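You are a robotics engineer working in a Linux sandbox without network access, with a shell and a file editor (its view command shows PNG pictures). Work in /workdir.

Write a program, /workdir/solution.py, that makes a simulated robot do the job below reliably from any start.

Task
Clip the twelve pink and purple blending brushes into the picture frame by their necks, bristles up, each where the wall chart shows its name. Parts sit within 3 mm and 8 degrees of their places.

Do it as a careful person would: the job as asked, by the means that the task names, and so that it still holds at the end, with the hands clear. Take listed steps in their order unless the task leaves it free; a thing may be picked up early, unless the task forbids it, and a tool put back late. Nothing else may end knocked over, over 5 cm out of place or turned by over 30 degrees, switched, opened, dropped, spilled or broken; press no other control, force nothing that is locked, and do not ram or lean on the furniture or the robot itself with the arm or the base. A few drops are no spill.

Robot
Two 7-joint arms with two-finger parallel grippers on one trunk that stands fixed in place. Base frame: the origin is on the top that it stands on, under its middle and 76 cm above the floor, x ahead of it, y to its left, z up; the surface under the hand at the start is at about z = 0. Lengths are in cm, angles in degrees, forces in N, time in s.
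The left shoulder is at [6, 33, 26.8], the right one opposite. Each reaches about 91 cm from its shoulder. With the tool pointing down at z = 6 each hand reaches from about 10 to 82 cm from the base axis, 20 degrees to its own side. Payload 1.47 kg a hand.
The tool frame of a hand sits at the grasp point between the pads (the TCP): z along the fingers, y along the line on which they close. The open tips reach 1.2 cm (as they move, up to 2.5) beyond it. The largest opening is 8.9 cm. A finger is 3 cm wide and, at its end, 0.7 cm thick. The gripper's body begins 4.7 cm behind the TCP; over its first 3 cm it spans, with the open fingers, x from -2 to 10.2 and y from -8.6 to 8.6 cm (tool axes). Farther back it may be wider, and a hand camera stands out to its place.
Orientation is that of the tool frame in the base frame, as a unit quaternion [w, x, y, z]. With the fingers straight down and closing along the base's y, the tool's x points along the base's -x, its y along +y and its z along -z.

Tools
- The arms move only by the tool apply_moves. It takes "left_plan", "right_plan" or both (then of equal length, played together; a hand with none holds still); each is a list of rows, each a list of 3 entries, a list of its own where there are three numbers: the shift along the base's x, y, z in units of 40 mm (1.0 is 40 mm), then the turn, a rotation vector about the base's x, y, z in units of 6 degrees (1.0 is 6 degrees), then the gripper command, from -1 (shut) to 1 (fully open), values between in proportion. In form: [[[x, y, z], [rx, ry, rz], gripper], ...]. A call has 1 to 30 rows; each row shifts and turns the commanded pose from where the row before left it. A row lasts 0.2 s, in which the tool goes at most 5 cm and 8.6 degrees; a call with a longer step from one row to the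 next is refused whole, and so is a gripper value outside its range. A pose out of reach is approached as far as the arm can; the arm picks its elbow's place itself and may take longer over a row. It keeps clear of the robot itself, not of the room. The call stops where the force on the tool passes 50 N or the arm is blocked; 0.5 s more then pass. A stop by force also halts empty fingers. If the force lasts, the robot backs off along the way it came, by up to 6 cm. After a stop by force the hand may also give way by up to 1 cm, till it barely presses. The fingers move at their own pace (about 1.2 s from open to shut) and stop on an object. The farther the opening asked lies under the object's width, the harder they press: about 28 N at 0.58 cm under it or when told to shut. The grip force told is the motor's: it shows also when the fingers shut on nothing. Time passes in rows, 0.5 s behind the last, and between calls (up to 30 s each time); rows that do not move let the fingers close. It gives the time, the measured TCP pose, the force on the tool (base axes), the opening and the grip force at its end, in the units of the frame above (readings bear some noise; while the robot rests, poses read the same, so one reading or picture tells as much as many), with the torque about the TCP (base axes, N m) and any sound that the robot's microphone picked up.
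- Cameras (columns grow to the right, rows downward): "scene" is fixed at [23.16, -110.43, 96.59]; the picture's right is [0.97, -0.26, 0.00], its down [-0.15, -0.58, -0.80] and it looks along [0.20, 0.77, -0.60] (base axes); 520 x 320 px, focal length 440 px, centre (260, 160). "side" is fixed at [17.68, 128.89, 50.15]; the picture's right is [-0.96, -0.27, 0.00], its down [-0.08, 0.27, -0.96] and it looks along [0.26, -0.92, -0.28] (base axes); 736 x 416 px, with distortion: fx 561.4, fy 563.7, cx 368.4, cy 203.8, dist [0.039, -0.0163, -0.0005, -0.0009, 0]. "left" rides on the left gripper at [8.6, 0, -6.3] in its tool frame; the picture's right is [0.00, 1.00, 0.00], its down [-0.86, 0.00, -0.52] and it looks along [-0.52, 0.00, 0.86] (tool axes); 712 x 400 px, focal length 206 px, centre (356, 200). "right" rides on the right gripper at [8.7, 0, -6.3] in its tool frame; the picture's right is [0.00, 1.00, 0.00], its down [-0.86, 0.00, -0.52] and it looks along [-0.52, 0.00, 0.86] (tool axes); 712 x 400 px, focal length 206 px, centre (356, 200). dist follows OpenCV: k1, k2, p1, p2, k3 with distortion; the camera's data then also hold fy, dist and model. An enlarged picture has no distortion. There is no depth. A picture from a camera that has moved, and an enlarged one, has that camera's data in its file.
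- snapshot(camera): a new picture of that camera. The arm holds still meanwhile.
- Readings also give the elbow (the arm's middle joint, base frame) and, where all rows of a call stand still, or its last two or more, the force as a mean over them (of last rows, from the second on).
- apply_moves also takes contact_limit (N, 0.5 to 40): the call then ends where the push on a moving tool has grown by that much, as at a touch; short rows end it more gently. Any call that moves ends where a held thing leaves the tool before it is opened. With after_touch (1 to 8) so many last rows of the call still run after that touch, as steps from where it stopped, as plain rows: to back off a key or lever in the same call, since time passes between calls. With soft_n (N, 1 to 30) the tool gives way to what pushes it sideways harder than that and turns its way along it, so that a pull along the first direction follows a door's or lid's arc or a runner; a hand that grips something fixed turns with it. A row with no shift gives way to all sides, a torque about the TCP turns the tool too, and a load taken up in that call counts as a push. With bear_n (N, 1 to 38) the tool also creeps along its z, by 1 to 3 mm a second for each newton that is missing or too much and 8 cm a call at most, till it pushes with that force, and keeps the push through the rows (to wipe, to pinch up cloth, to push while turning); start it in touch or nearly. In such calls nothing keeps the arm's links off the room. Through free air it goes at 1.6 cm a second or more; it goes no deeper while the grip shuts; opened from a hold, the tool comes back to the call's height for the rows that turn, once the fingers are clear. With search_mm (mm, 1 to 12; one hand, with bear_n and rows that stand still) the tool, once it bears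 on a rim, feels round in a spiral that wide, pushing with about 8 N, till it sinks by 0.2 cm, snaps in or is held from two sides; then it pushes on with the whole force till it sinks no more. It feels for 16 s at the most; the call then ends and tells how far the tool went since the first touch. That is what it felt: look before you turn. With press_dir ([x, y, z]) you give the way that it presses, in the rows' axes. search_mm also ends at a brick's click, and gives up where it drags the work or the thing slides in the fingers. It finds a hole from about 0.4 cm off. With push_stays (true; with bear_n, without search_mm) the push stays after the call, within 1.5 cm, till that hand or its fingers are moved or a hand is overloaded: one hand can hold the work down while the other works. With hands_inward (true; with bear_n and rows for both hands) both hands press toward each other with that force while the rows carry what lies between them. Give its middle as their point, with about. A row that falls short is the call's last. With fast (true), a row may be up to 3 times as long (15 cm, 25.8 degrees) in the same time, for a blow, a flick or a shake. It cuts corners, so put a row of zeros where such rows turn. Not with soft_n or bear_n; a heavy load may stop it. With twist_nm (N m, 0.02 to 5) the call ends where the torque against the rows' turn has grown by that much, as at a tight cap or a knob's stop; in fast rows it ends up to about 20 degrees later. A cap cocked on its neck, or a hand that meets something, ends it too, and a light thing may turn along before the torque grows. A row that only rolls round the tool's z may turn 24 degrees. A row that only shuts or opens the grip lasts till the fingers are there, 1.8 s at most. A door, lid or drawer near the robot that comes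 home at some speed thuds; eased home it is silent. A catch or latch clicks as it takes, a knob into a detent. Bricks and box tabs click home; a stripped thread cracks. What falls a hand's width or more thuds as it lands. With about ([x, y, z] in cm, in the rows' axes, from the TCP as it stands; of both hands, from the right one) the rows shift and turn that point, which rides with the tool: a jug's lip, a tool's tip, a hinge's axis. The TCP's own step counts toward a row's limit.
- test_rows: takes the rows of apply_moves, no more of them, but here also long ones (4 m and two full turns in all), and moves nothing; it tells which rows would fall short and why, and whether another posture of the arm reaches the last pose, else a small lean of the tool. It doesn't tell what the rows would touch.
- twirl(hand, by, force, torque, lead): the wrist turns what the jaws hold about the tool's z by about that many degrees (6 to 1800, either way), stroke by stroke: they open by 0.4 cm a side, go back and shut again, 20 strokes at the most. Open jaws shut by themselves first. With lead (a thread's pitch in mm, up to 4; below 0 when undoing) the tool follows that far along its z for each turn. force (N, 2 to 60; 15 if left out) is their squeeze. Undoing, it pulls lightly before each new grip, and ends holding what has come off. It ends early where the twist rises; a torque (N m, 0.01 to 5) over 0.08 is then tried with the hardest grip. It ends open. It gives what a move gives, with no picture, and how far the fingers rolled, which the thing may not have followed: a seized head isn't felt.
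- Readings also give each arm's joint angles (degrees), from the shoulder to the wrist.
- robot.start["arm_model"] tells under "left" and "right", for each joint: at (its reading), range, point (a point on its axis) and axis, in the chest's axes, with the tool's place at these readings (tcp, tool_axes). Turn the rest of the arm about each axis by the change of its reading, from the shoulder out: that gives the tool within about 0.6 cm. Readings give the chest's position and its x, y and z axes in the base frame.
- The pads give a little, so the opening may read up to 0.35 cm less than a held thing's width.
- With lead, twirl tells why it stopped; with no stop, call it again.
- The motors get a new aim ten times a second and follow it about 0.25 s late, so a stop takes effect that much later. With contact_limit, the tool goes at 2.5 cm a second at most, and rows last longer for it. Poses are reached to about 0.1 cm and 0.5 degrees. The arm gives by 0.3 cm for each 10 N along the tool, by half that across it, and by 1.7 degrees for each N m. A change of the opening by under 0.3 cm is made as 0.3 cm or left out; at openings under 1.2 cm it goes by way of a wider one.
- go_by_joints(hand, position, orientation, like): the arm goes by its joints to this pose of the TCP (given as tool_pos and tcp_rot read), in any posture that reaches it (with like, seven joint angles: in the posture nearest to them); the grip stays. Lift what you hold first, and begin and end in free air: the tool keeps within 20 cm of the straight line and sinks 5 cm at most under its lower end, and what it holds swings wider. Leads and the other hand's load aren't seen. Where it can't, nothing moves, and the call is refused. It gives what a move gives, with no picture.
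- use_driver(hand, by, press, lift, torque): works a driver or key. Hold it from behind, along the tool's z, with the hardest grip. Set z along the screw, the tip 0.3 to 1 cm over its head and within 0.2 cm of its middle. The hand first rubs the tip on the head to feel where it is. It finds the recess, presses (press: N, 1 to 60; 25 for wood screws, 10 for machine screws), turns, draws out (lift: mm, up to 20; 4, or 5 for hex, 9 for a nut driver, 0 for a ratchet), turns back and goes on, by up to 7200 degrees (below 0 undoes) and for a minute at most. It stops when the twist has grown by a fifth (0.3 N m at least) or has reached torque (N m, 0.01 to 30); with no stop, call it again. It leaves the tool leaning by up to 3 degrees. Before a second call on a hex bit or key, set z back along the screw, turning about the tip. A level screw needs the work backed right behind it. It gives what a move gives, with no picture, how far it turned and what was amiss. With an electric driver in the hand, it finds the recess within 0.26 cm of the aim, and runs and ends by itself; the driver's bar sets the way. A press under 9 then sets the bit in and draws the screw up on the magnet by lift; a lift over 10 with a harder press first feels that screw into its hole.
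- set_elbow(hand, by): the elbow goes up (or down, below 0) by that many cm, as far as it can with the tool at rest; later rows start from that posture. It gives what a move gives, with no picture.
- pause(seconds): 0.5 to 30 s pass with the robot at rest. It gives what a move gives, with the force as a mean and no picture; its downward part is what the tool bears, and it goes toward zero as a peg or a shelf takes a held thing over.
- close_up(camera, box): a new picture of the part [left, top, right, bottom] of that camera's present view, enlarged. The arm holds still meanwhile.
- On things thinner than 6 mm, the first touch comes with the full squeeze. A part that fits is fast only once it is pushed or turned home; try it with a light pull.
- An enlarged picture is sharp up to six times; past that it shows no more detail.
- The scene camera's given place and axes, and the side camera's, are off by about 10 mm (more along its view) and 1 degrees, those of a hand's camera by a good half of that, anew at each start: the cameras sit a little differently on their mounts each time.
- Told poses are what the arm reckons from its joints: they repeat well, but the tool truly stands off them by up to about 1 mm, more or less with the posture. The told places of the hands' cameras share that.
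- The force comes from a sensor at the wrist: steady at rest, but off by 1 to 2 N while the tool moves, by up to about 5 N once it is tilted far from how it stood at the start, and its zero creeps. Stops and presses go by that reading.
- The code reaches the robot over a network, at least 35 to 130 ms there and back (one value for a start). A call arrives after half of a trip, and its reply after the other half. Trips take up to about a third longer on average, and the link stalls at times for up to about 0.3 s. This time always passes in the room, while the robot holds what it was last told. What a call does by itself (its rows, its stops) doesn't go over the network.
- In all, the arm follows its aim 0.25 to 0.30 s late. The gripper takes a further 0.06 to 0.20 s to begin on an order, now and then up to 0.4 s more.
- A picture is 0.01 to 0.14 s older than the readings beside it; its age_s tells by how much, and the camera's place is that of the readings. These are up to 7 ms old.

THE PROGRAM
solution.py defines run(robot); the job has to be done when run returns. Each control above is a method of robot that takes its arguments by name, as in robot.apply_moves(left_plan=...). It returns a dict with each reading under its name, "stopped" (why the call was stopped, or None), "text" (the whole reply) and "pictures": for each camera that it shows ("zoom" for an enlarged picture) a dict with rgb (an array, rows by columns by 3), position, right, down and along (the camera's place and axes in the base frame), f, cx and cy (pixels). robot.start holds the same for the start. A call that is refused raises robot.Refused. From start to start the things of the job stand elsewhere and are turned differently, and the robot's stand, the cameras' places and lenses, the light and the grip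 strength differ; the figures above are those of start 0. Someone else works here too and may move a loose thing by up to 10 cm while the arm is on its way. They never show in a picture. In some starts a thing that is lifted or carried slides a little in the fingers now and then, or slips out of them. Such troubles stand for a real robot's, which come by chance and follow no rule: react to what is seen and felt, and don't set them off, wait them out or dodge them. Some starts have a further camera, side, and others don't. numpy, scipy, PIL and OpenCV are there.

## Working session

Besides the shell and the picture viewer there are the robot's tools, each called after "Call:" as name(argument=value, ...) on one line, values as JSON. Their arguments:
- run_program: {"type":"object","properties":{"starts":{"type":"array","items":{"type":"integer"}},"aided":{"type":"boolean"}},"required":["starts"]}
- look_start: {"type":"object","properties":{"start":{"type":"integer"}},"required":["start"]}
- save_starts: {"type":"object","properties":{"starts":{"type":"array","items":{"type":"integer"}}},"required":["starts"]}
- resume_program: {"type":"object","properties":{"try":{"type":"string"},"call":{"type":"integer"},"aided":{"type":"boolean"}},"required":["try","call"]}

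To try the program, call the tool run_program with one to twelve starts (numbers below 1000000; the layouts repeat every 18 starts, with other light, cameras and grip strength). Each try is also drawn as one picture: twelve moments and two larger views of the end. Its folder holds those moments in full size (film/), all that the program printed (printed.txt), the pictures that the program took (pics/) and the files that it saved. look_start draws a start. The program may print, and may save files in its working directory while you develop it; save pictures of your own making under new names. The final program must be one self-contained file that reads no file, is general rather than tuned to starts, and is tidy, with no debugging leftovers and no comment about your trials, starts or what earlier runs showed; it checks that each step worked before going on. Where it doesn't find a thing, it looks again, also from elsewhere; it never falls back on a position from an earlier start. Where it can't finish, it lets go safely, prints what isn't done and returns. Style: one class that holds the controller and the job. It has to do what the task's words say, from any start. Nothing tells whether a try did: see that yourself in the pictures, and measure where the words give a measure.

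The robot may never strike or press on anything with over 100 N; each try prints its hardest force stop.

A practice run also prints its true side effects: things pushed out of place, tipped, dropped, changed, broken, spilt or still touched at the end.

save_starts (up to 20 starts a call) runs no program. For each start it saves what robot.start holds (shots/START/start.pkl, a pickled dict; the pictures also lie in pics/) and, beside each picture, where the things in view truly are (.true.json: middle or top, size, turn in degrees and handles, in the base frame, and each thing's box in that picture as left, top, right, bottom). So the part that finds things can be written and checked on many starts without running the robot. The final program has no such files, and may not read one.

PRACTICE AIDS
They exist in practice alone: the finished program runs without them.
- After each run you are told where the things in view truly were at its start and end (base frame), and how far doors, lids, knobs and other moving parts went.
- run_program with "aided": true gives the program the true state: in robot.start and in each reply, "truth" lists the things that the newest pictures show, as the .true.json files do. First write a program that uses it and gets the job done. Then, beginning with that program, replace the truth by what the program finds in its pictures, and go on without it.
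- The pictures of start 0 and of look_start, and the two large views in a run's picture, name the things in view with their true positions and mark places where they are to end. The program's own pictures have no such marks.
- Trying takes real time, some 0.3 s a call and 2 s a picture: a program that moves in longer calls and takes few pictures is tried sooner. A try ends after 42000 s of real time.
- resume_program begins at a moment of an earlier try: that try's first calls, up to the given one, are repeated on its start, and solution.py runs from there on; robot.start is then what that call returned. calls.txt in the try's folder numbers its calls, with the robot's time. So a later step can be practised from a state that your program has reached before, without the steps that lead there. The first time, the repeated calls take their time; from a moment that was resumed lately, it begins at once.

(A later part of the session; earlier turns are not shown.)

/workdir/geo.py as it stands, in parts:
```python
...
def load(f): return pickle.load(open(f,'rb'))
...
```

```bash
cd /workdir; ls; ls runs; cat base.txt; cat geo.py; cat mont.py
```

```text
base.txt
geo.py
mont.py
pics
runs
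shots
solution.py
start0
tmp
002_start1
003_start0
004_start0
005_start0
006_start0
007_start0
008_start0
009_start0
009_start11
009_start8
010_start0
011_start0
import numpy as np, cv2, pickle, time
from scipy.spatial.transform import Rotation as Rot

DOWN = Rot.from_quat([0, 1, 0, 0])
def ori(yaw=0, pitch=0, roll=0):
    return Rot.from_euler('z', yaw, degrees=True) * Rot.from_euler('y', pitch, degrees=True) * Rot.from_euler('x', roll, degrees=True) * DOWN

def G(w): return w/8.88*2-1
np.set_printoptions(suppress=True, precision=2)
class Ex:
    def __init__(s, robot):
        s.r = robot; s.st = dict(robot.start); s.g = {h: np.clip(s.st[h+'_opening']/8.88*2-1,-1,1) for h in ('left','right')}; s.n = 0
        s.cmd = {h: s.pose(h) for h in ('left','right')}
    def pose(s, h):
        q = s.st[h + '_tcp_rot']
        return np.array(s.st[h + '_tool_pos']), Rot.from_quat([q[1], q[2], q[3], q[0]])
    def upd(s, o):
        s.st.update({k: v for k, v in o.items()}); return o
    def go(s, h, p=None, R=None, g=None, step=4.0, rstep=8., tail=0, **kw):
        p0, R0 = s.cmd[h]
        p = p0 if p is None else np.array(p, float); R = R0 if R is None else R
        if g is not None: s.g[h] = g
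        rv = (R * R0.inv()).as_rotvec(degrees=True)
        n = int(max(1, np.ceil(np.linalg.norm(p - p0) / step), np.ceil(np.linalg.norm(rv) / rstep)))
        rows = [[list((p - p0) / n / 4), list(rv / n / 6), float(s.g[h])]] * n + [[[0,0,0],[0,0,0],float(s.g[h])]]*tail
        while rows:
            o = s.upd(s.r.apply_moves(**{h + '_plan': rows[:30]}, **kw)); rows = rows[30:]
            if o['stopped']: print('STOP', o['stopped'][:70]); break
        s.cmd[h] = (p, R)
        if o['stopped'] and np.linalg.norm(p-p0) > 1e-6:
            t = np.clip((s.pose(h)[0]-p0)@(p-p0)/((p-p0)@(p-p0)),0,1); s.cmd[h] = (p0+t*(p-p0), Rot.from_rotvec(rv*t,degrees=True)*R0)
        if 'bear_n' in kw: s.cmd[h] = s.pose(h)
        extra = [l for l in o['text'].split('\n') if not l.startswith(('left','right','chest','clock','stopped'))]
        if extra: print('TEXT', extra)
        return o
    def tr(s, P, r=2.5):
        print('  TRUTH', [(t['name'][:12], t['centre'], t.get('yaw'), t.get('tilt'), t.get('foot_top_z'), t.get('now')) for t in s.last['truth'] if abs(t['centre'][1]-P[1])<r and abs(t['centre'][0]-P[0])<6])
    def rep(s, h, tag=''):
        p, R = s.pose(h)
        print(tag, h, 't', s.st['clock'], 'p', p, 'ypr', np.round((R*DOWN.inv()).as_euler('ZYX', degrees=True),2), 'F', s.st[h+'_force'], 'T', s.st[h+'_wrist_torque'], 'op', s.st[h+'_opening'], s.st[h+'_grasp_force'])
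    def save(s, name, pic):
        cv2.imwrite(name + '.png', pic['rgb'][..., ::-1]); pickle.dump(pic, open(name + '.pkl', 'wb'))
    def snap(s, cam, name):
        o = s.r.snapshot(camera=cam); s.last = o
        s.save(name, o['pictures'][cam]); return o['pictures'][cam]
    def zoom(s, cam, box, name):
        o = s.r.close_up(camera=cam, box=[int(round(b)) for b in box]); s.last = o
        p = o['pictures']['zoom']; s.save(name, p); return p
    def px(s, h, P):
        p, R = s.pose(h)
        c = p + R.apply([8.65, 0, -6.3]); d = R.inv().apply(np.array(P) - c)
        x, y, z = d @ [0, 1, 0], d @ [-.856, 0, -.517], d @ [-.517, 0, .856]
        return np.array([356 + 206.5 * x / z, 200 + 206.5 * y / z])
    def zat(s, h, P, w, name, hh=None):
        u = s.px(h, P); hh = hh or w * 400 / 712
        return s.zoom(h, [max(0,u[0] - w / 2), max(0,u[1] - hh / 2), min(712,u[0] + w / 2), min(400,u[1] + hh / 2)], name)
import numpy as np, cv2, pickle
def load(f): return pickle.load(open(f,'rb'))
def proj(pic,P):
    d=np.asarray(P,float)-pic['position']; z=d@pic['along']
    return np.stack([pic['cx']+pic['f']*(d@pic['right'])/z, pic['cy']+pic.get('fy',pic['f'])*(d@pic['down'])/z],-1)
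def ray(pic,u):
    u=np.asarray(u,float)
    return pic['along']+((u[...,0:1]-pic['cx'])*pic['right']+(u[...,1:2]-pic['cy'])*pic['down'])/pic['f']
def onz(pic,u,z):
    r=ray(pic,u); return pic['position']+r*((z-pic['position'][2])/r[...,2:3])
def rect(pic,O,U,V,ur,vr,s,grid=None):
    u=np.arange(ur[0],ur[1],1/s); v=np.arange(vr[0],vr[1],1/s)
    P=np.array(O,float)+u[None,:,None]*np.array(U,float)+v[:,None,None]*np.array(V,float)
    m=proj(pic,P).astype(np.float32)
    im=cv2.remap(np.ascontiguousarray(pic['rgb'][...,::-1]),m[...,0],m[...,1],cv2.INTER_CUBIC)
    if grid:
        ov=im.copy()
        for a in np.arange(np.ceil(ur[0]/grid)*grid,ur[1],grid):
            x=int(round((a-ur[0])*s)); cv2.line(ov,(x,0),(x,im.shape[0]),(0,200,0),1); cv2.putText(im,'%g'%round(a,2),(x+1,10),0,0.35,(0,0,255),1)
        for a in np.arange(np.ceil(vr[0]/grid)*grid,vr[1],grid):
            y=int(round((a-vr[0])*s)); cv2.line(ov,(0,y),(im.shape[1],y),(0,200,0),1); cv2.putText(im,'%g'%round(a,2),(1,y-1),0,0.35,(0,0,255),1)
        im=cv2.addWeighted(im,0.7,ov,0.3,0)
    return im
import sys,cv2,numpy as np
def mont(files,out,cols=2,scale=1.0):
    ims=[]
    for f in files:
        im=cv2.imread(f) if isinstance(f,str) else f.copy()
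        if scale!=1: im=cv2.resize(im,None,fx=scale,fy=scale,interpolation=cv2.INTER_AREA if scale<1 else cv2.INTER_CUBIC)
        if isinstance(f,str): cv2.putText(im,f.split('/')[-1][:-4],(4,16),0,0.55,(0,0,255),1)
        ims.append(im)
    H=max(i.shape[0] for i in ims);W=max(i.shape[1] for i in ims)
    rows=(len(ims)+cols-1)//cols
    o=np.zeros((rows*H,cols*W,3),np.uint8)
    for k,i in enumerate(ims): o[k//cols*H:k//cols*H+i.shape[0],k%cols*W:k%cols*W+i.shape[1]]=i
    cv2.imwrite(out,o)
if __name__=='__main__':
    mont(sys.argv[4:],sys.argv[1],int(sys.argv[2]),float(sys.argv[3]))
```

View /workdir/start0/pics/000_scene.png

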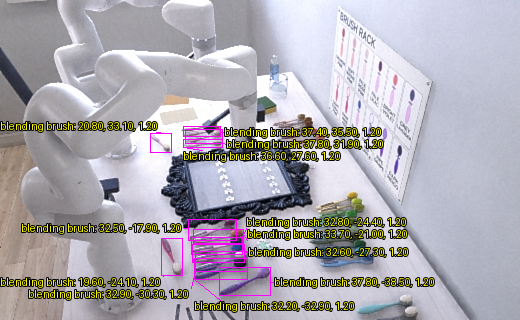

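```bash
cd /workdir; ls runs/003_start0 runs/004_start0 runs/006_start0 runs/007_start0 runs/008_start0 shots/0 shots/0/pics; ls tmp | head -80
```

```text
runs/003_start0:
a0.pkl
a0.png
a1.pkl
a1.png
a2.pkl
a2.png
a3.pkl
a3.png
a4.pkl
a4.png
a5.pkl
a5.png
a6.pkl
a6.png
a7.pkl
a7.png
a8.pkl
a8.png
a9.pkl
a9.png
calls.txt
film
film.png
pics
printed.txt
solution.py

runs/004_start0:
a0.pkl
a0.png
a1.pkl
a1.png
a2.pkl
a2.png
a3.pkl
a3.png
a4.pkl
a4.png
a5.pkl
a5.png
a6.pkl
a6.png
a7.pkl
a7.png
a8.pkl
a8.png
a9.pkl
a9.png
calls.txt
film
film.png
pics
printed.txt
solution.py

runs/006_start0:
a0.pkl
a0.png
a1.pkl
a1.png
a2.pkl
a2.png
a3.pkl
a3.png
b4.pkl
b4.png
b6.pkl
b6.png
b9.pkl
b9.png
c0.pkl
c0.png
c1.pkl
c1.png
c2.pkl
c2.png
calls.txt
film
film.png
pics
printed.txt
solution.py

runs/007_start0:
a2.pkl
a2.png
a3.pkl
a3.png
b03.pkl
b03.png
b06.pkl
b06.png
b09.pkl
b09.png
b12.pkl
b12.png
b15.pkl
b15.png
b18.pkl
b18.png
b21.pkl
b21.png
b24.pkl
b24.png
c0.pkl
c0.png
c1.pkl
c1.png
c2.pkl
c2.png
calls.txt
film
film.png
pics
printed.txt
solution.py

runs/008_start0:
a-5.pkl
a-5.png
a12.pkl
a12.png
a2.pkl
a2.png
a8.pkl
a8.png
b0.pkl
b0.png
b1.pkl
b1.png
b2.pkl
b2.png
calls.txt
film
film.png
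pics
printed.txt
solution.py

shots/0:
pics
start.pkl

shots/0/pics:
000_left.json
000_left.png
000_left.true.json
000_right.json
000_right.png
000_right.true.json
000_scene.json
000_scene.png
000_scene.true.json
000_side.json
000_side.png
000_side.true.json
left0.png
left1.png
m.png
m2.png
right0.png
right1.png
scene0.png
scene1.png
```

```bash
cd /workdir; python3 mont.py tmp/m.png 2 1.0 runs/003_start0/a*.png
```

```text
(no output)
```

View /workdir/tmp/m.png

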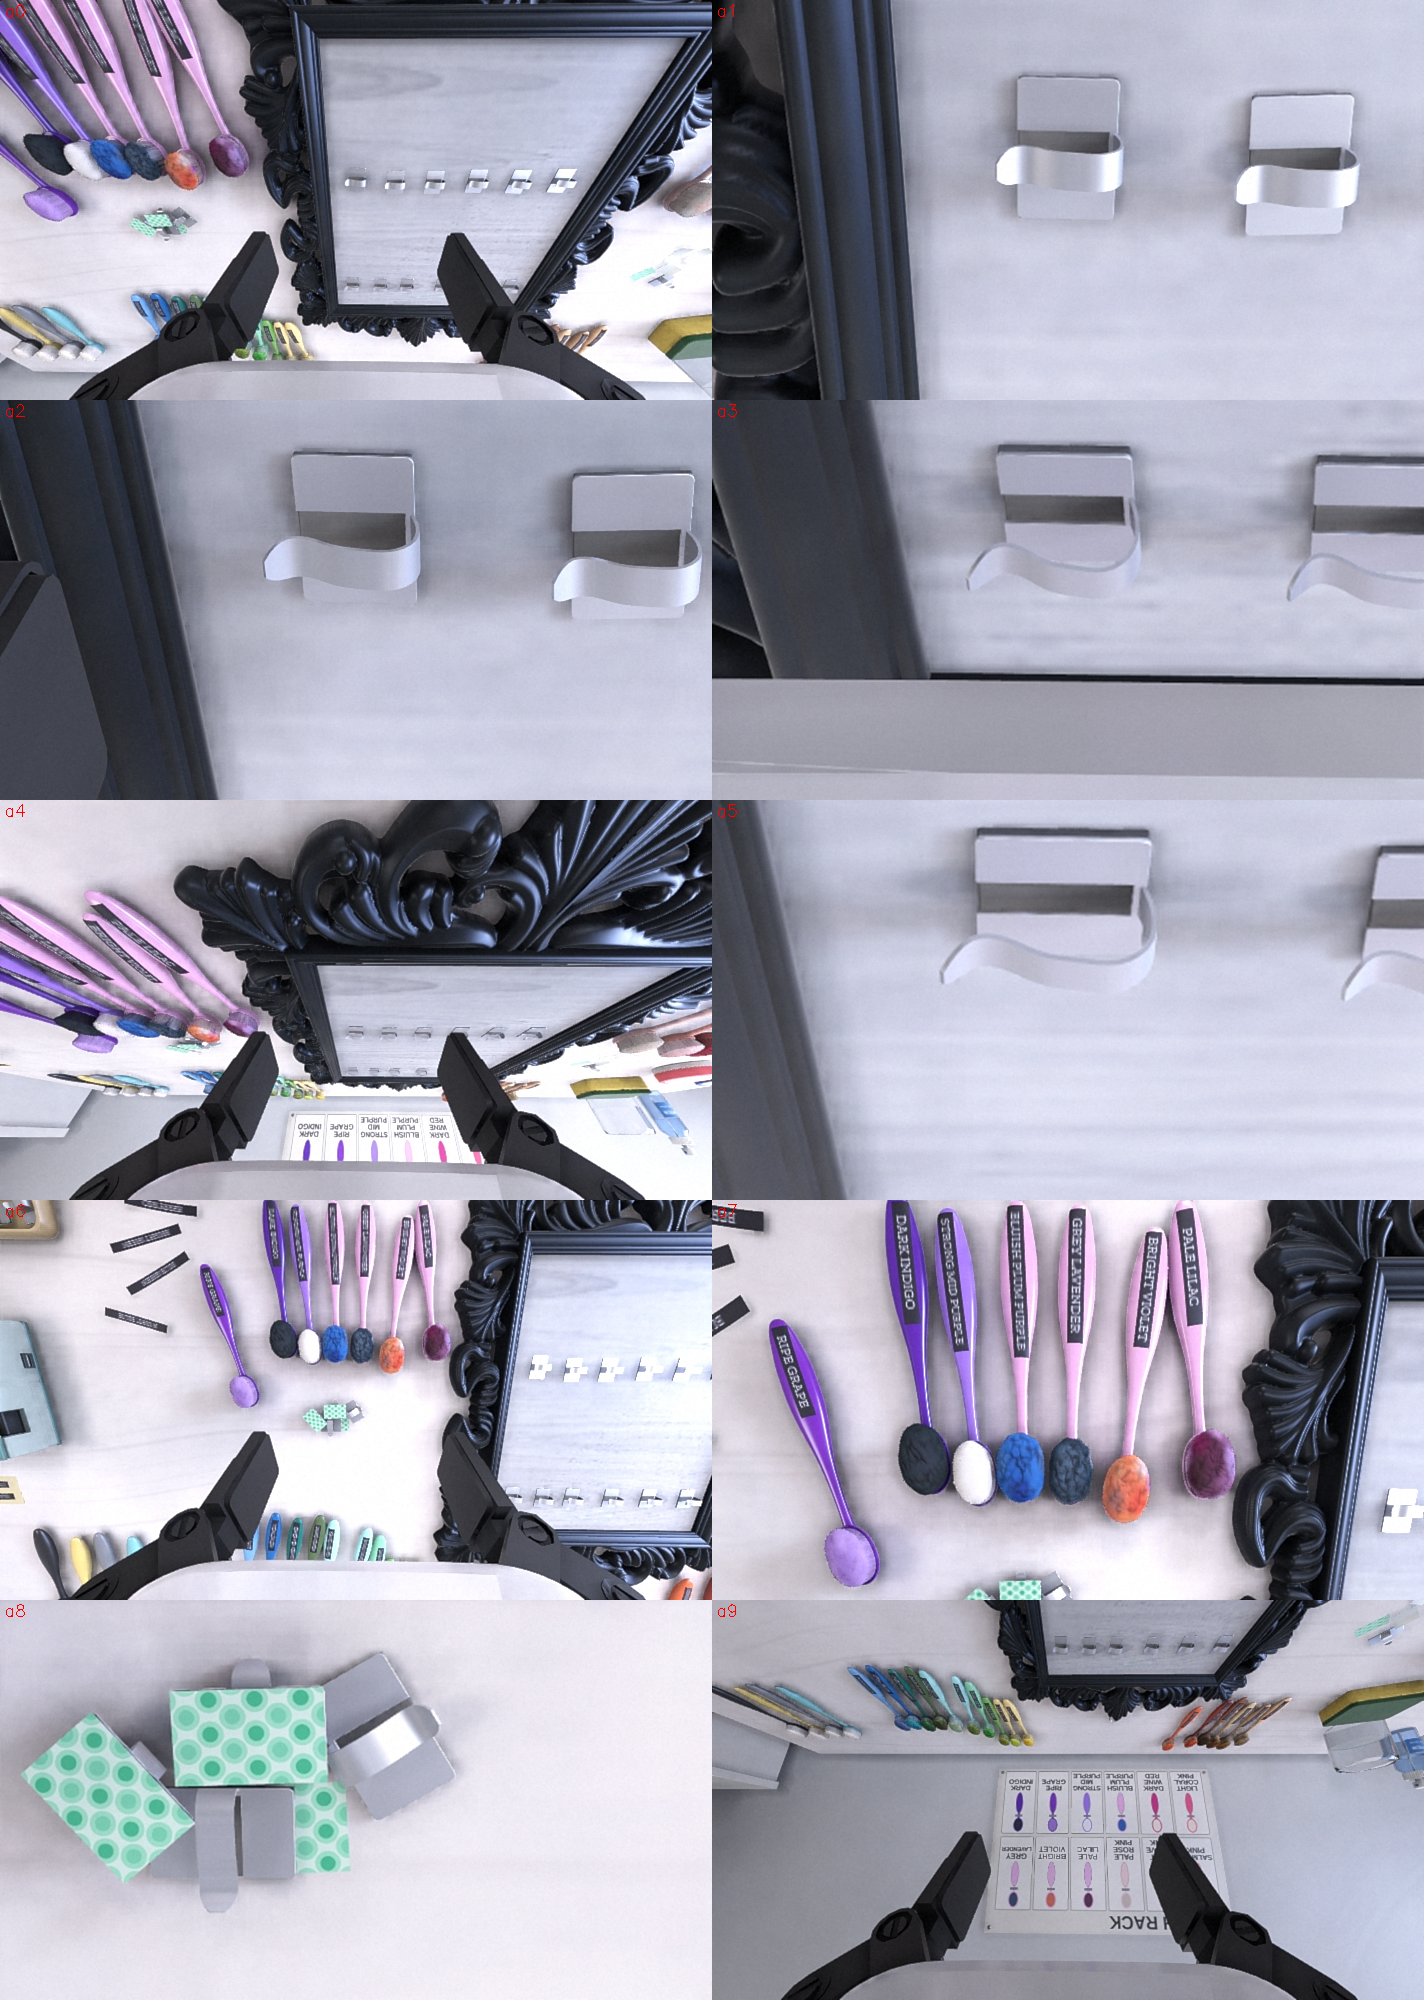

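```bash
cd /workdir; python3 mont.py tmp/m.png 2 1.0 runs/004_start0/a[0-2].png runs/004_start0/a[6-9].png runs/004_start0/a3.png; python3 mont.py tmp/m2.png 2 1.0 runs/007_start0/a2.png runs/007_start0/a3.png runs/007_start0/b03.png runs/007_start0/b21.png runs/007_start0/c*.png runs/008_start0/b1.png
```

```text
(no output)
```

View /workdir/tmp/m.png

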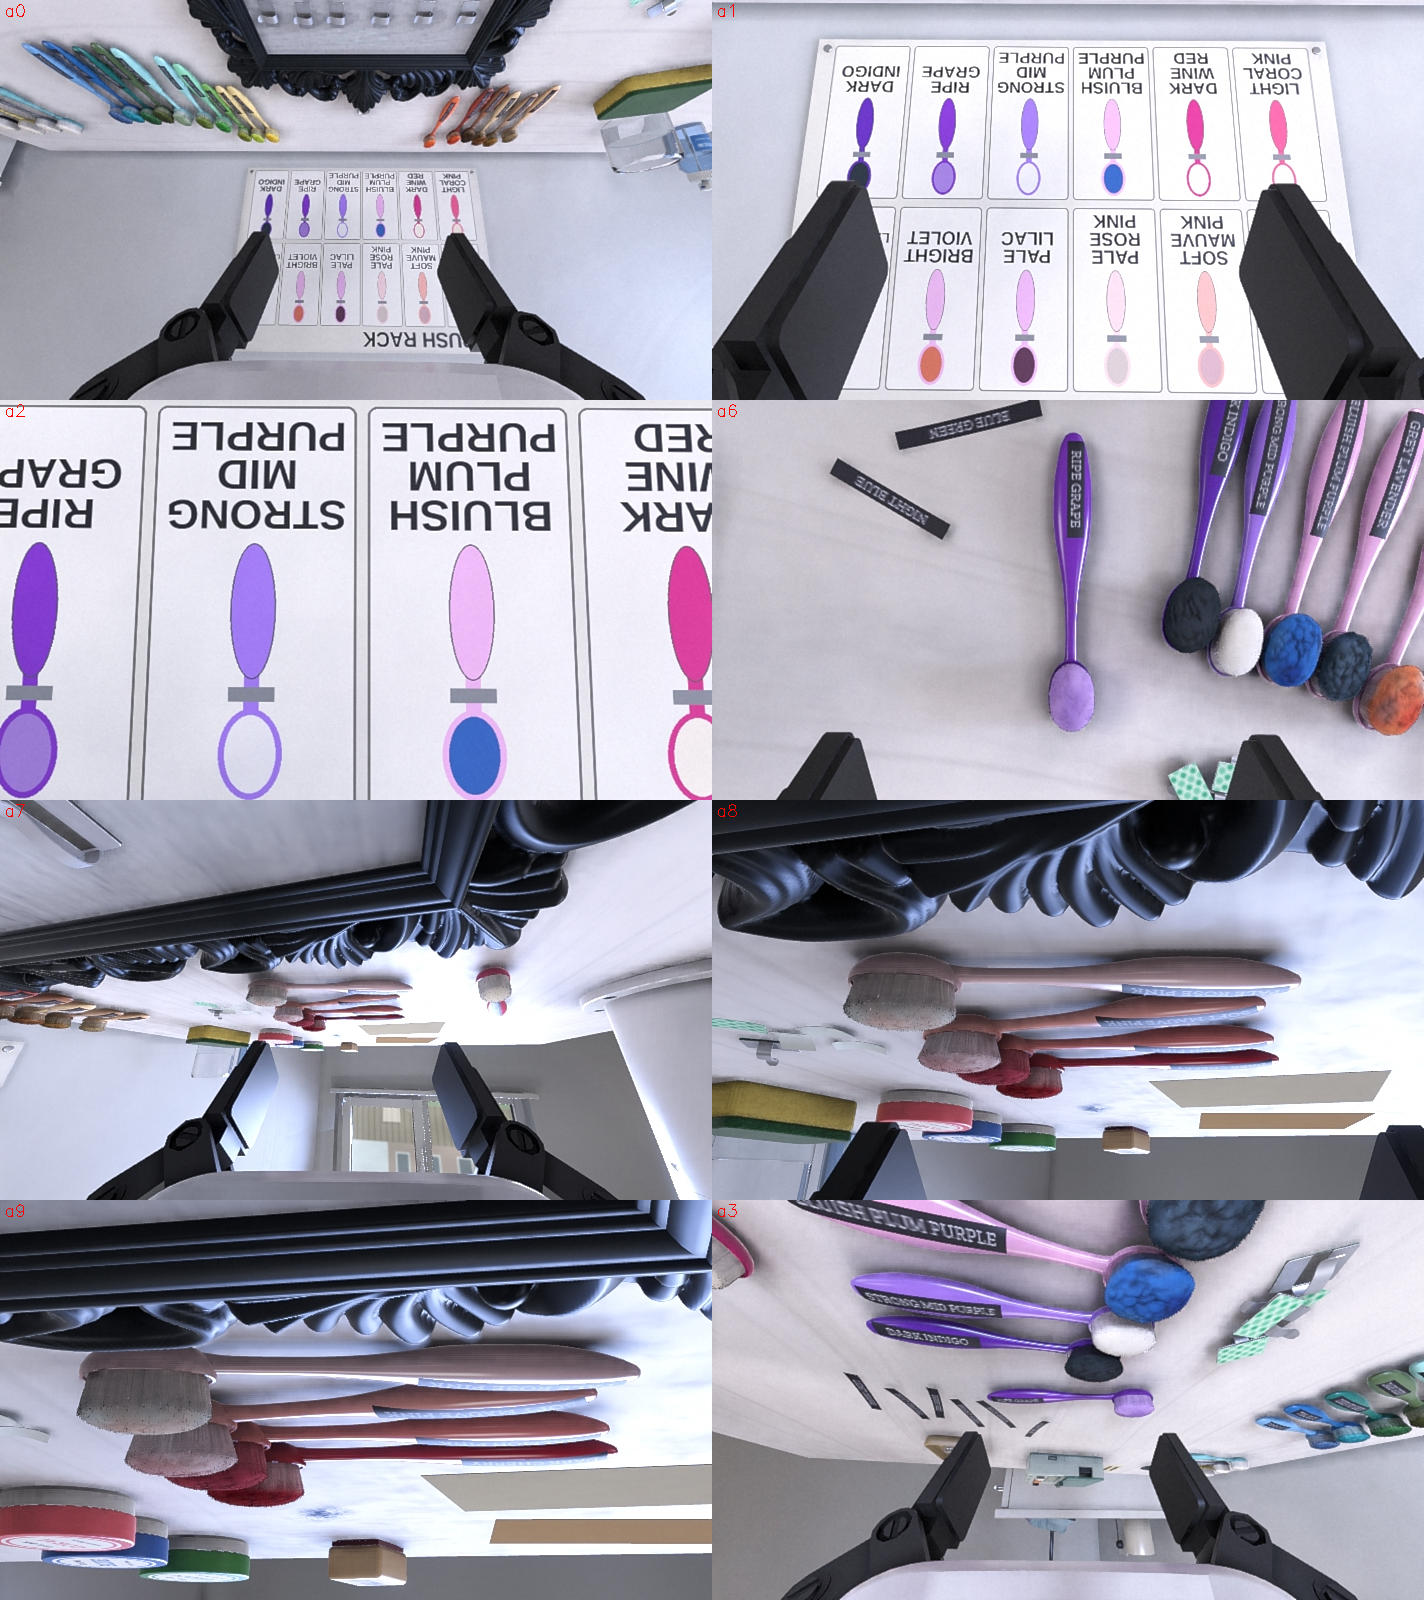

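View /workdir/tmp/m2.png

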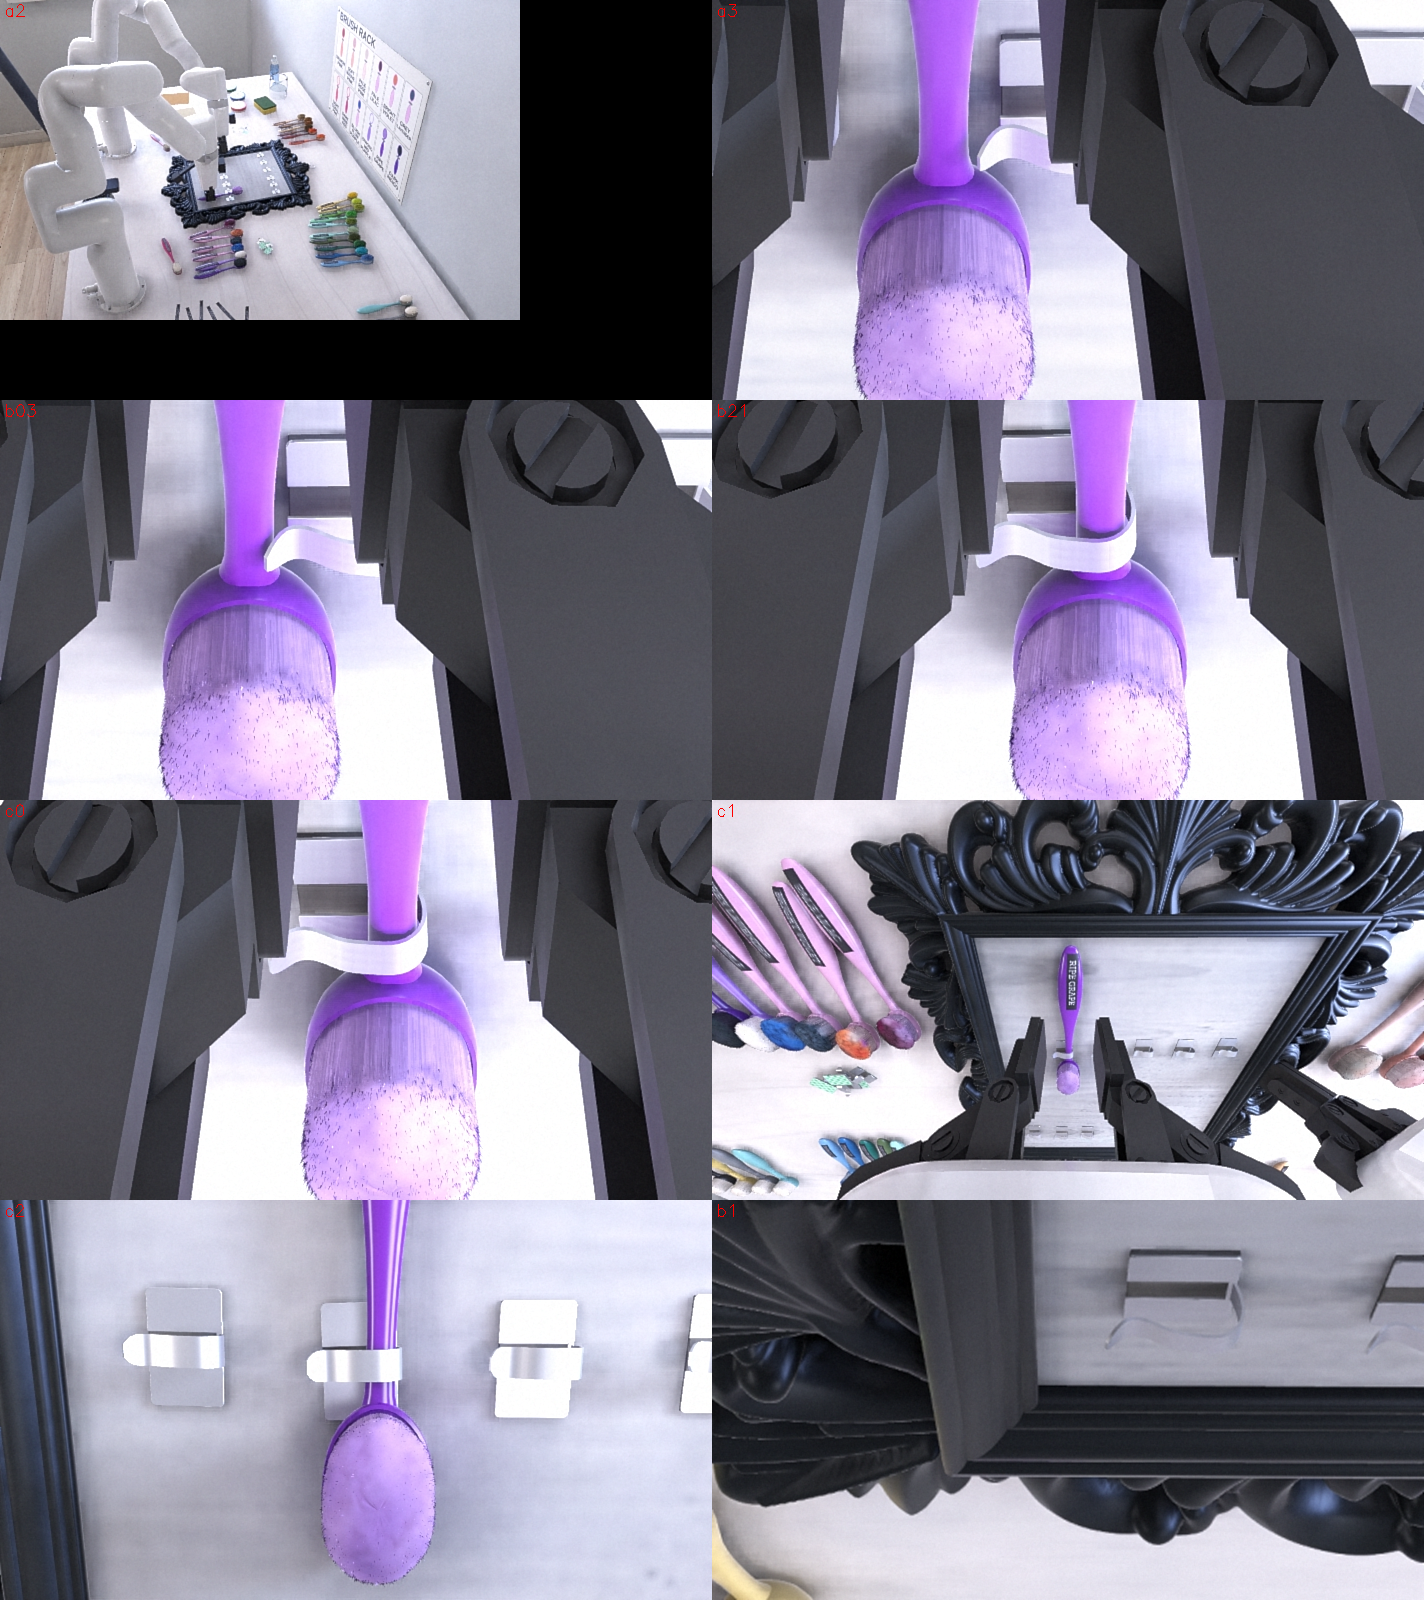

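```bash
cd /workdir; python3 - <<'E'
import pickle, numpy as np
np.set_printoptions(suppress=True,precision=1,linewidth=200)
for k in range(18):
    s=pickle.load(open(f'shots/{k}/start.pkl','rb'))
    p=s['pictures']
    print(k, [ (c, p[c]['rgb'].shape[:2], round(p[c]['f']), 'dist' in p[c]) for c in ('left','right')], 'side' in p, np.array(s['left_tool_pos']), np.array(s['right_tool_pos']), s['left_joint angles'][6], s['right_joint angles'][6])
print(p['left'].keys()); print(s.keys()); print(s['arm_model']['right'])
E
cat start0/pics/000_right.true.json | head -c 1500
```

```text
0 [('left', (400, 712), 206, False), ('right', (400, 712), 206, False)] True [40.1 23.1 26.8] [ 44.1 -14.1  26.7] -141.6 -147.0
1 [('left', (400, 712), 206, False), ('right', (400, 712), 206, False)] True [47.4 46.7 29.1] [39.   2.8 34. ] 157.7 -132.7
2 [('left', (400, 712), 206, False), ('right', (400, 712), 206, False)] True [41.6 20.3 33.1] [38.5 -7.1 31.6] -131.1 -141.5
3 [('left', (400, 712), 206, False), ('right', (400, 712), 206, False)] True [42.8 31.3 28.2] [45.4 -8.8 25.8] -158.7 -148.7
4 [('left', (400, 712), 206, False), ('right', (400, 712), 206, False)] True [41.  21.4 25.1] [ 36.9 -13.1  32.9] -141.6 -140.1
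5 [('left', (400, 712), 206, False), ('right', (400, 712), 206, False)] True [37.8 10.2 32.6] [ 40.9 -21.7  26.5] -142.4 -137.9
6 [('left', (400, 712), 206, False), ('right', (400, 712), 206, False)] True [44.4 12.8 26.6] [ 42.4 -31.2  24.6] -150.0 -147.0
7 [('left', (400, 712), 206, False), ('right', (400, 712), 206, False)] True [45.1 20.5 28.1] [ 36.4 -14.6  32.1] -147.4 -138.1
8 [('left', (400, 712), 206, False), ('right', (400, 712), 206, False)] True [37.8 26.7 31.3] [45.2 -9.6 26.5] -154.3 -149.5
9 [('left', (400, 712), 206, False), ('right', (400, 712), 206, False)] True [37.  12.8 30.9] [ 34.6 -18.4  34.6] -138.3 -138.1
10 [('left', (400, 712), 206, False), ('right', (400, 712), 206, False)] True [41.3 20.8 31.8] [38.7 -6.4 28.4] -130.6 -141.0
11 [('left', (400, 712), 206, False), ('right', (400, 712), 206, False)] True [35.2 17.1 32.5] [ 36.4 -14.4  32.9] -141.7 -138.5
12 [('left', (400, 712), 206, False), ('right', (400, 712), 206, False)] True [38.   9.5 30. ] [ 41.  -21.6  29.1] -142.0 -137.8
13 [('left', (400, 712), 206, False), ('right', (400, 712), 206, False)] True [40.7 34.6 27.5] [38.7 -5.7 31.6] 155.2 -140.5
14 [('left', (400, 712), 206, False), ('right', (400, 712), 206, False)] True [44.7 33.  26.1] [45.8 -6.7 27. ] 160.6 -146.6
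15 [('left', (400, 712), 206, False), ('right', (400, 712), 206, False)] True [47.5 42.9 33.2] [50.4 -2.2 27.4] 165.2 -141.2
16 [('left', (400, 712), 206, False), ('right', (400, 712), 206, False)] True [38.  26.6 31.9] [ 37.7 -10.8  34.6] -146.0 -140.3
17 [('left', (400, 712), 206, False), ('right', (400, 712), 206, False)] True [41.5 20.6 34.3] [45.7 -7.7 25.4] -131.6 -147.5
dict_keys(['position', 'right', 'down', 'along', 'f', 'cx', 'cy', 'age_s', 'rgb'])
dict_keys(['stopped', 'text', 'clock', 'left_tool_pos', 'left_tcp_rot', 'left_force', 'left_wrist_torque', 'left_opening', 'left_grasp_force', 'left_joint angles', 'left_elbow', 'right_tool_pos', 'right_tcp_rot', 'right_force', 'right_wrist_torque', 'right_opening', 'right_grasp_force', 'right_joint angles', 'right_elbow', 'chest position', 'chest axes', 'pictures', 'arm_model'])
{'at': [26.78, -0.75, 5.77, 113.53, 0.05, 67.11, -147.5], 'range': [[-175.0, 175.0], [-116.0, 118.0], [-175.0, 175.0], [-3.0, 181.0], [-175.0, 175.0], [-95.0, 178.0], [-175.0, 175.0]], 'point': [[6.0, -33.0, 0.0], [6.0, -33.0, 0.0], [5.66, -33.17, 29.3], [10.08, -30.35, 29.37], [39.24, -11.75, 23.25], [39.24, -11.75, 23.25], [45.66, -7.66, 13.56]], 'axis': [[0.0, 0.0, 1.0], [-0.4506, 0.8927, 0.0], [-0.0116, -0.0059, 0.9999], [-0.538, 0.8429, -0.0013], [0.7774, 0.4956, -0.3873], [-0.5377, 0.8431, -0.0005], [0.0018, 0.0005, -1.0]], 'slides': [False, False, False, False, False, False, False], 'tcp': [45.69, -7.65, -1.42], 'tool_axes': [[-1.0, -0.0005, -0.0018], [-0.0005, 1.0, 0.0005], [0.0018, 0.0005, -1.0]]}cat: start0/pics/000_right.true.json: No such file or directory
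```

```bash
cd /workdir; cat > dev_base.py <<'E'
import numpy as np, cv2, pickle, time
from scipy.spatial.transform import Rotation as Rot

DOWN = Rot.from_quat([0, 1, 0, 0])
SIDE = {'left': 1, 'right': -1}
def ori(yaw=0, pitch=0, roll=0):
    return Rot.from_euler('ZYX', [yaw, pitch, roll], degrees=True) * DOWN
np.set_printoptions(suppress=True, precision=2, linewidth=200)
class Ex:
    def __init__(s, robot):
        s.r = robot; s.st = dict(robot.start); s.g = {h: 8.88 for h in SIDE}; s.pics = {}
    def pose(s, h):
        q = s.st[h + '_tcp_rot']
        return np.array(s.st[h + '_tool_pos']), Rot.from_quat([q[1], q[2], q[3], q[0]])
    def upd(s, o):
        s.st.update(o); return o
    def rows(s, h, way, step=4.0, rstep=8.):
        p0, R0 = s.pose(h); rows = []; g = float(np.clip(s.g[h]/8.88*2-1, -1, 1))
        for p, R in way:
            p = p0 if p is None else np.array(p, float); R = R0 if R is None else R
            rv = (R * R0.inv()).as_rotvec(degrees=True)
            n = int(max(1, np.ceil(np.linalg.norm(p - p0) / step), np.ceil(np.linalg.norm(rv) / rstep)))
            rows += [[list((p - p0) / n / 4), list(rv / n / 6), g]] * n
            p0, R0 = p, R
        return rows
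    def play(s, h, rows, **kw):
        while rows:
            o = s.upd(s.r.apply_moves(**{h + '_plan': rows[:30]}, **kw)); rows = rows[30:]
            if o['stopped']:
                if 'contact_limit' not in kw: print('STOP', h, o['stopped'][:150])
                break
        return o
    def go(s, h, p=None, R=None, step=4.0, rstep=8., **kw):
        return s.play(h, s.rows(h, [(p, R)], step, rstep), **kw)
    def shift(s, h, d, step=4.0, **kw):
        return s.go(h, s.pose(h)[0] + d, None, step, **kw)
    def grip(s, h, w):
        s.g[h] = w
        return s.play(h, [[[0,0,0],[0,0,0], float(np.clip(w/8.88*2-1, -1, 1))]])
    def test(s, h, way):
        return s.r.test_rows(**{h + '_plan': s.rows(h, way, 40, 80)})['text']
    def rep(s, h, tag=''):
        p, R = s.pose(h)
        print(tag, h, 't', s.st['clock'], 'p', p, 'ypr', np.round((R*DOWN.inv()).as_euler('ZYX', degrees=True),2), 'F', s.st[h+'_force'], 'op', s.st[h+'_opening'], 'q', np.round(s.st[h+'_joint angles']))
    def keep(s, h, name, o, pic):
        pic = dict(pic); pic['hand'] = h; pic['tcp'] = s.st[h+'_tool_pos']; pic['quat'] = s.st[h+'_tcp_rot']; pic['truth'] = o.get('truth'); pic['opening'] = s.st[h+'_opening']
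        s.pics[name] = pic; return pic
    def snap(s, h, name):
        o = s.upd(s.r.snapshot(camera=h)); return s.keep(h, name, o, o['pictures'][h])
    def zoom(s, h, box, name):
        o = s.upd(s.r.close_up(camera=h, box=[int(round(b)) for b in box])); return s.keep(h, name, o, o['pictures']['zoom'])
    def px(s, h, P):
        p, R = s.pose(h)
        c = p + R.apply([8.65, 0, -6.3]); d = R.inv().apply(np.array(P) - c)
        x, y, z = d @ [0, 1, 0], d @ [-.856, 0, -.517], d @ [-.517, 0, .856]
        return np.stack([356 + 206.5 * x / z, 200 + 206.5 * y / z], -1)
    def zon(s, h, P, name, pad=4):
        u = s.px(h, P); a = np.maximum(u.min(0) - pad, 0); b = np.minimum(u.max(0) + pad, [712, 400])
        return s.zoom(h, [a[0], a[1], b[0], b[1]], name)
    def dump(s):
        pickle.dump(s.pics, open('pics.pkl', 'wb'))
E
cat dev_base.py > solution.py; cat >> solution.py <<'E'

def run(robot):
    e = Ex(robot)
    fr = None
    for h in SIDE:
        e.go(h, (42, 26*SIDE[h], 26), ori())
    for h in SIDE:
        sd = SIDE[h]; sg = np.sign(e.st[h+'_joint angles'][6])
        views = [((40, 28*sd, 22), ori(0, 31)), ((42, 28*sd, 20), ori()), ((44, 26*sd, 16), ori(0, -25)), ((40, 28*sd, 16), ori(70*sg, 0)), ((36, 26*sd, 18), ori(140*sg, 10)), ((44, 26*sd, 12), ori(0, 15))]
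        for i, (p, R) in enumerate(views):
            if i == 5: e.go(h, (40, 28*sd, 18), ori(70*sg, 0))
            t = e.test(h, [(p, R)])
            if 'every row' not in t: print(h, i, t[:200])
            e.go(h, p, R); e.rep(h, i); print('   err', e.pose(h)[0]-p, (e.pose(h)[1]*R.inv()).as_rotvec(degrees=True))
            pic = e.snap(h, f'cal_{h}_{i}')
            for t in pic['truth']:
                if 'frame' in t['name']: fr = np.array(t['centre'])
            if i < 2:
                e.zoom(h, [156, 0, 556, 225], f'sur_{h}_{i}')
        e.go(h, (38, 30*sd, 24), ori())
    print(fr)
    if fr is None: fr = np.array([45, 4, 1.])
    h = 'right' if fr[1] < 6 else 'left'
    p, R = (48, fr[1]+3*SIDE[h], 30), ori(0, -68)
    print(e.test(h, [(p, R)])[:200])
    e.go(h, p, R); e.rep(h, 'chart')
    e.snap(h, 'chart')
    e.zon(h, [(fr[0]+35, fr[1]+dy, z) for dy in (-19, 19) for z in (7, 36)], 'chartz')
    e.go(h, (fr[0]+4, fr[1], 18), ori(0, 10)); e.snap(h, 'frame')
    for r, x in enumerate((fr[0]-4.6, fr[0]+10.8)):
        e.go(h, (x+6, fr[1], 13), ori(0, 0))
        e.zon(h, [(x+dx, fr[1]+dy, 1) for dx in (-2, 2) for dy in (-14, 14)], f'row{r}')
        e.go(h, (x-1, fr[1], 13), ori(0, 0))
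        e.zon(h, [(x+dx, fr[1]+dy, 1) for dx in (-2, 2) for dy in (-14, 14)], f'rowo{r}')
    e.dump()
E
```

```text
(no output)
```

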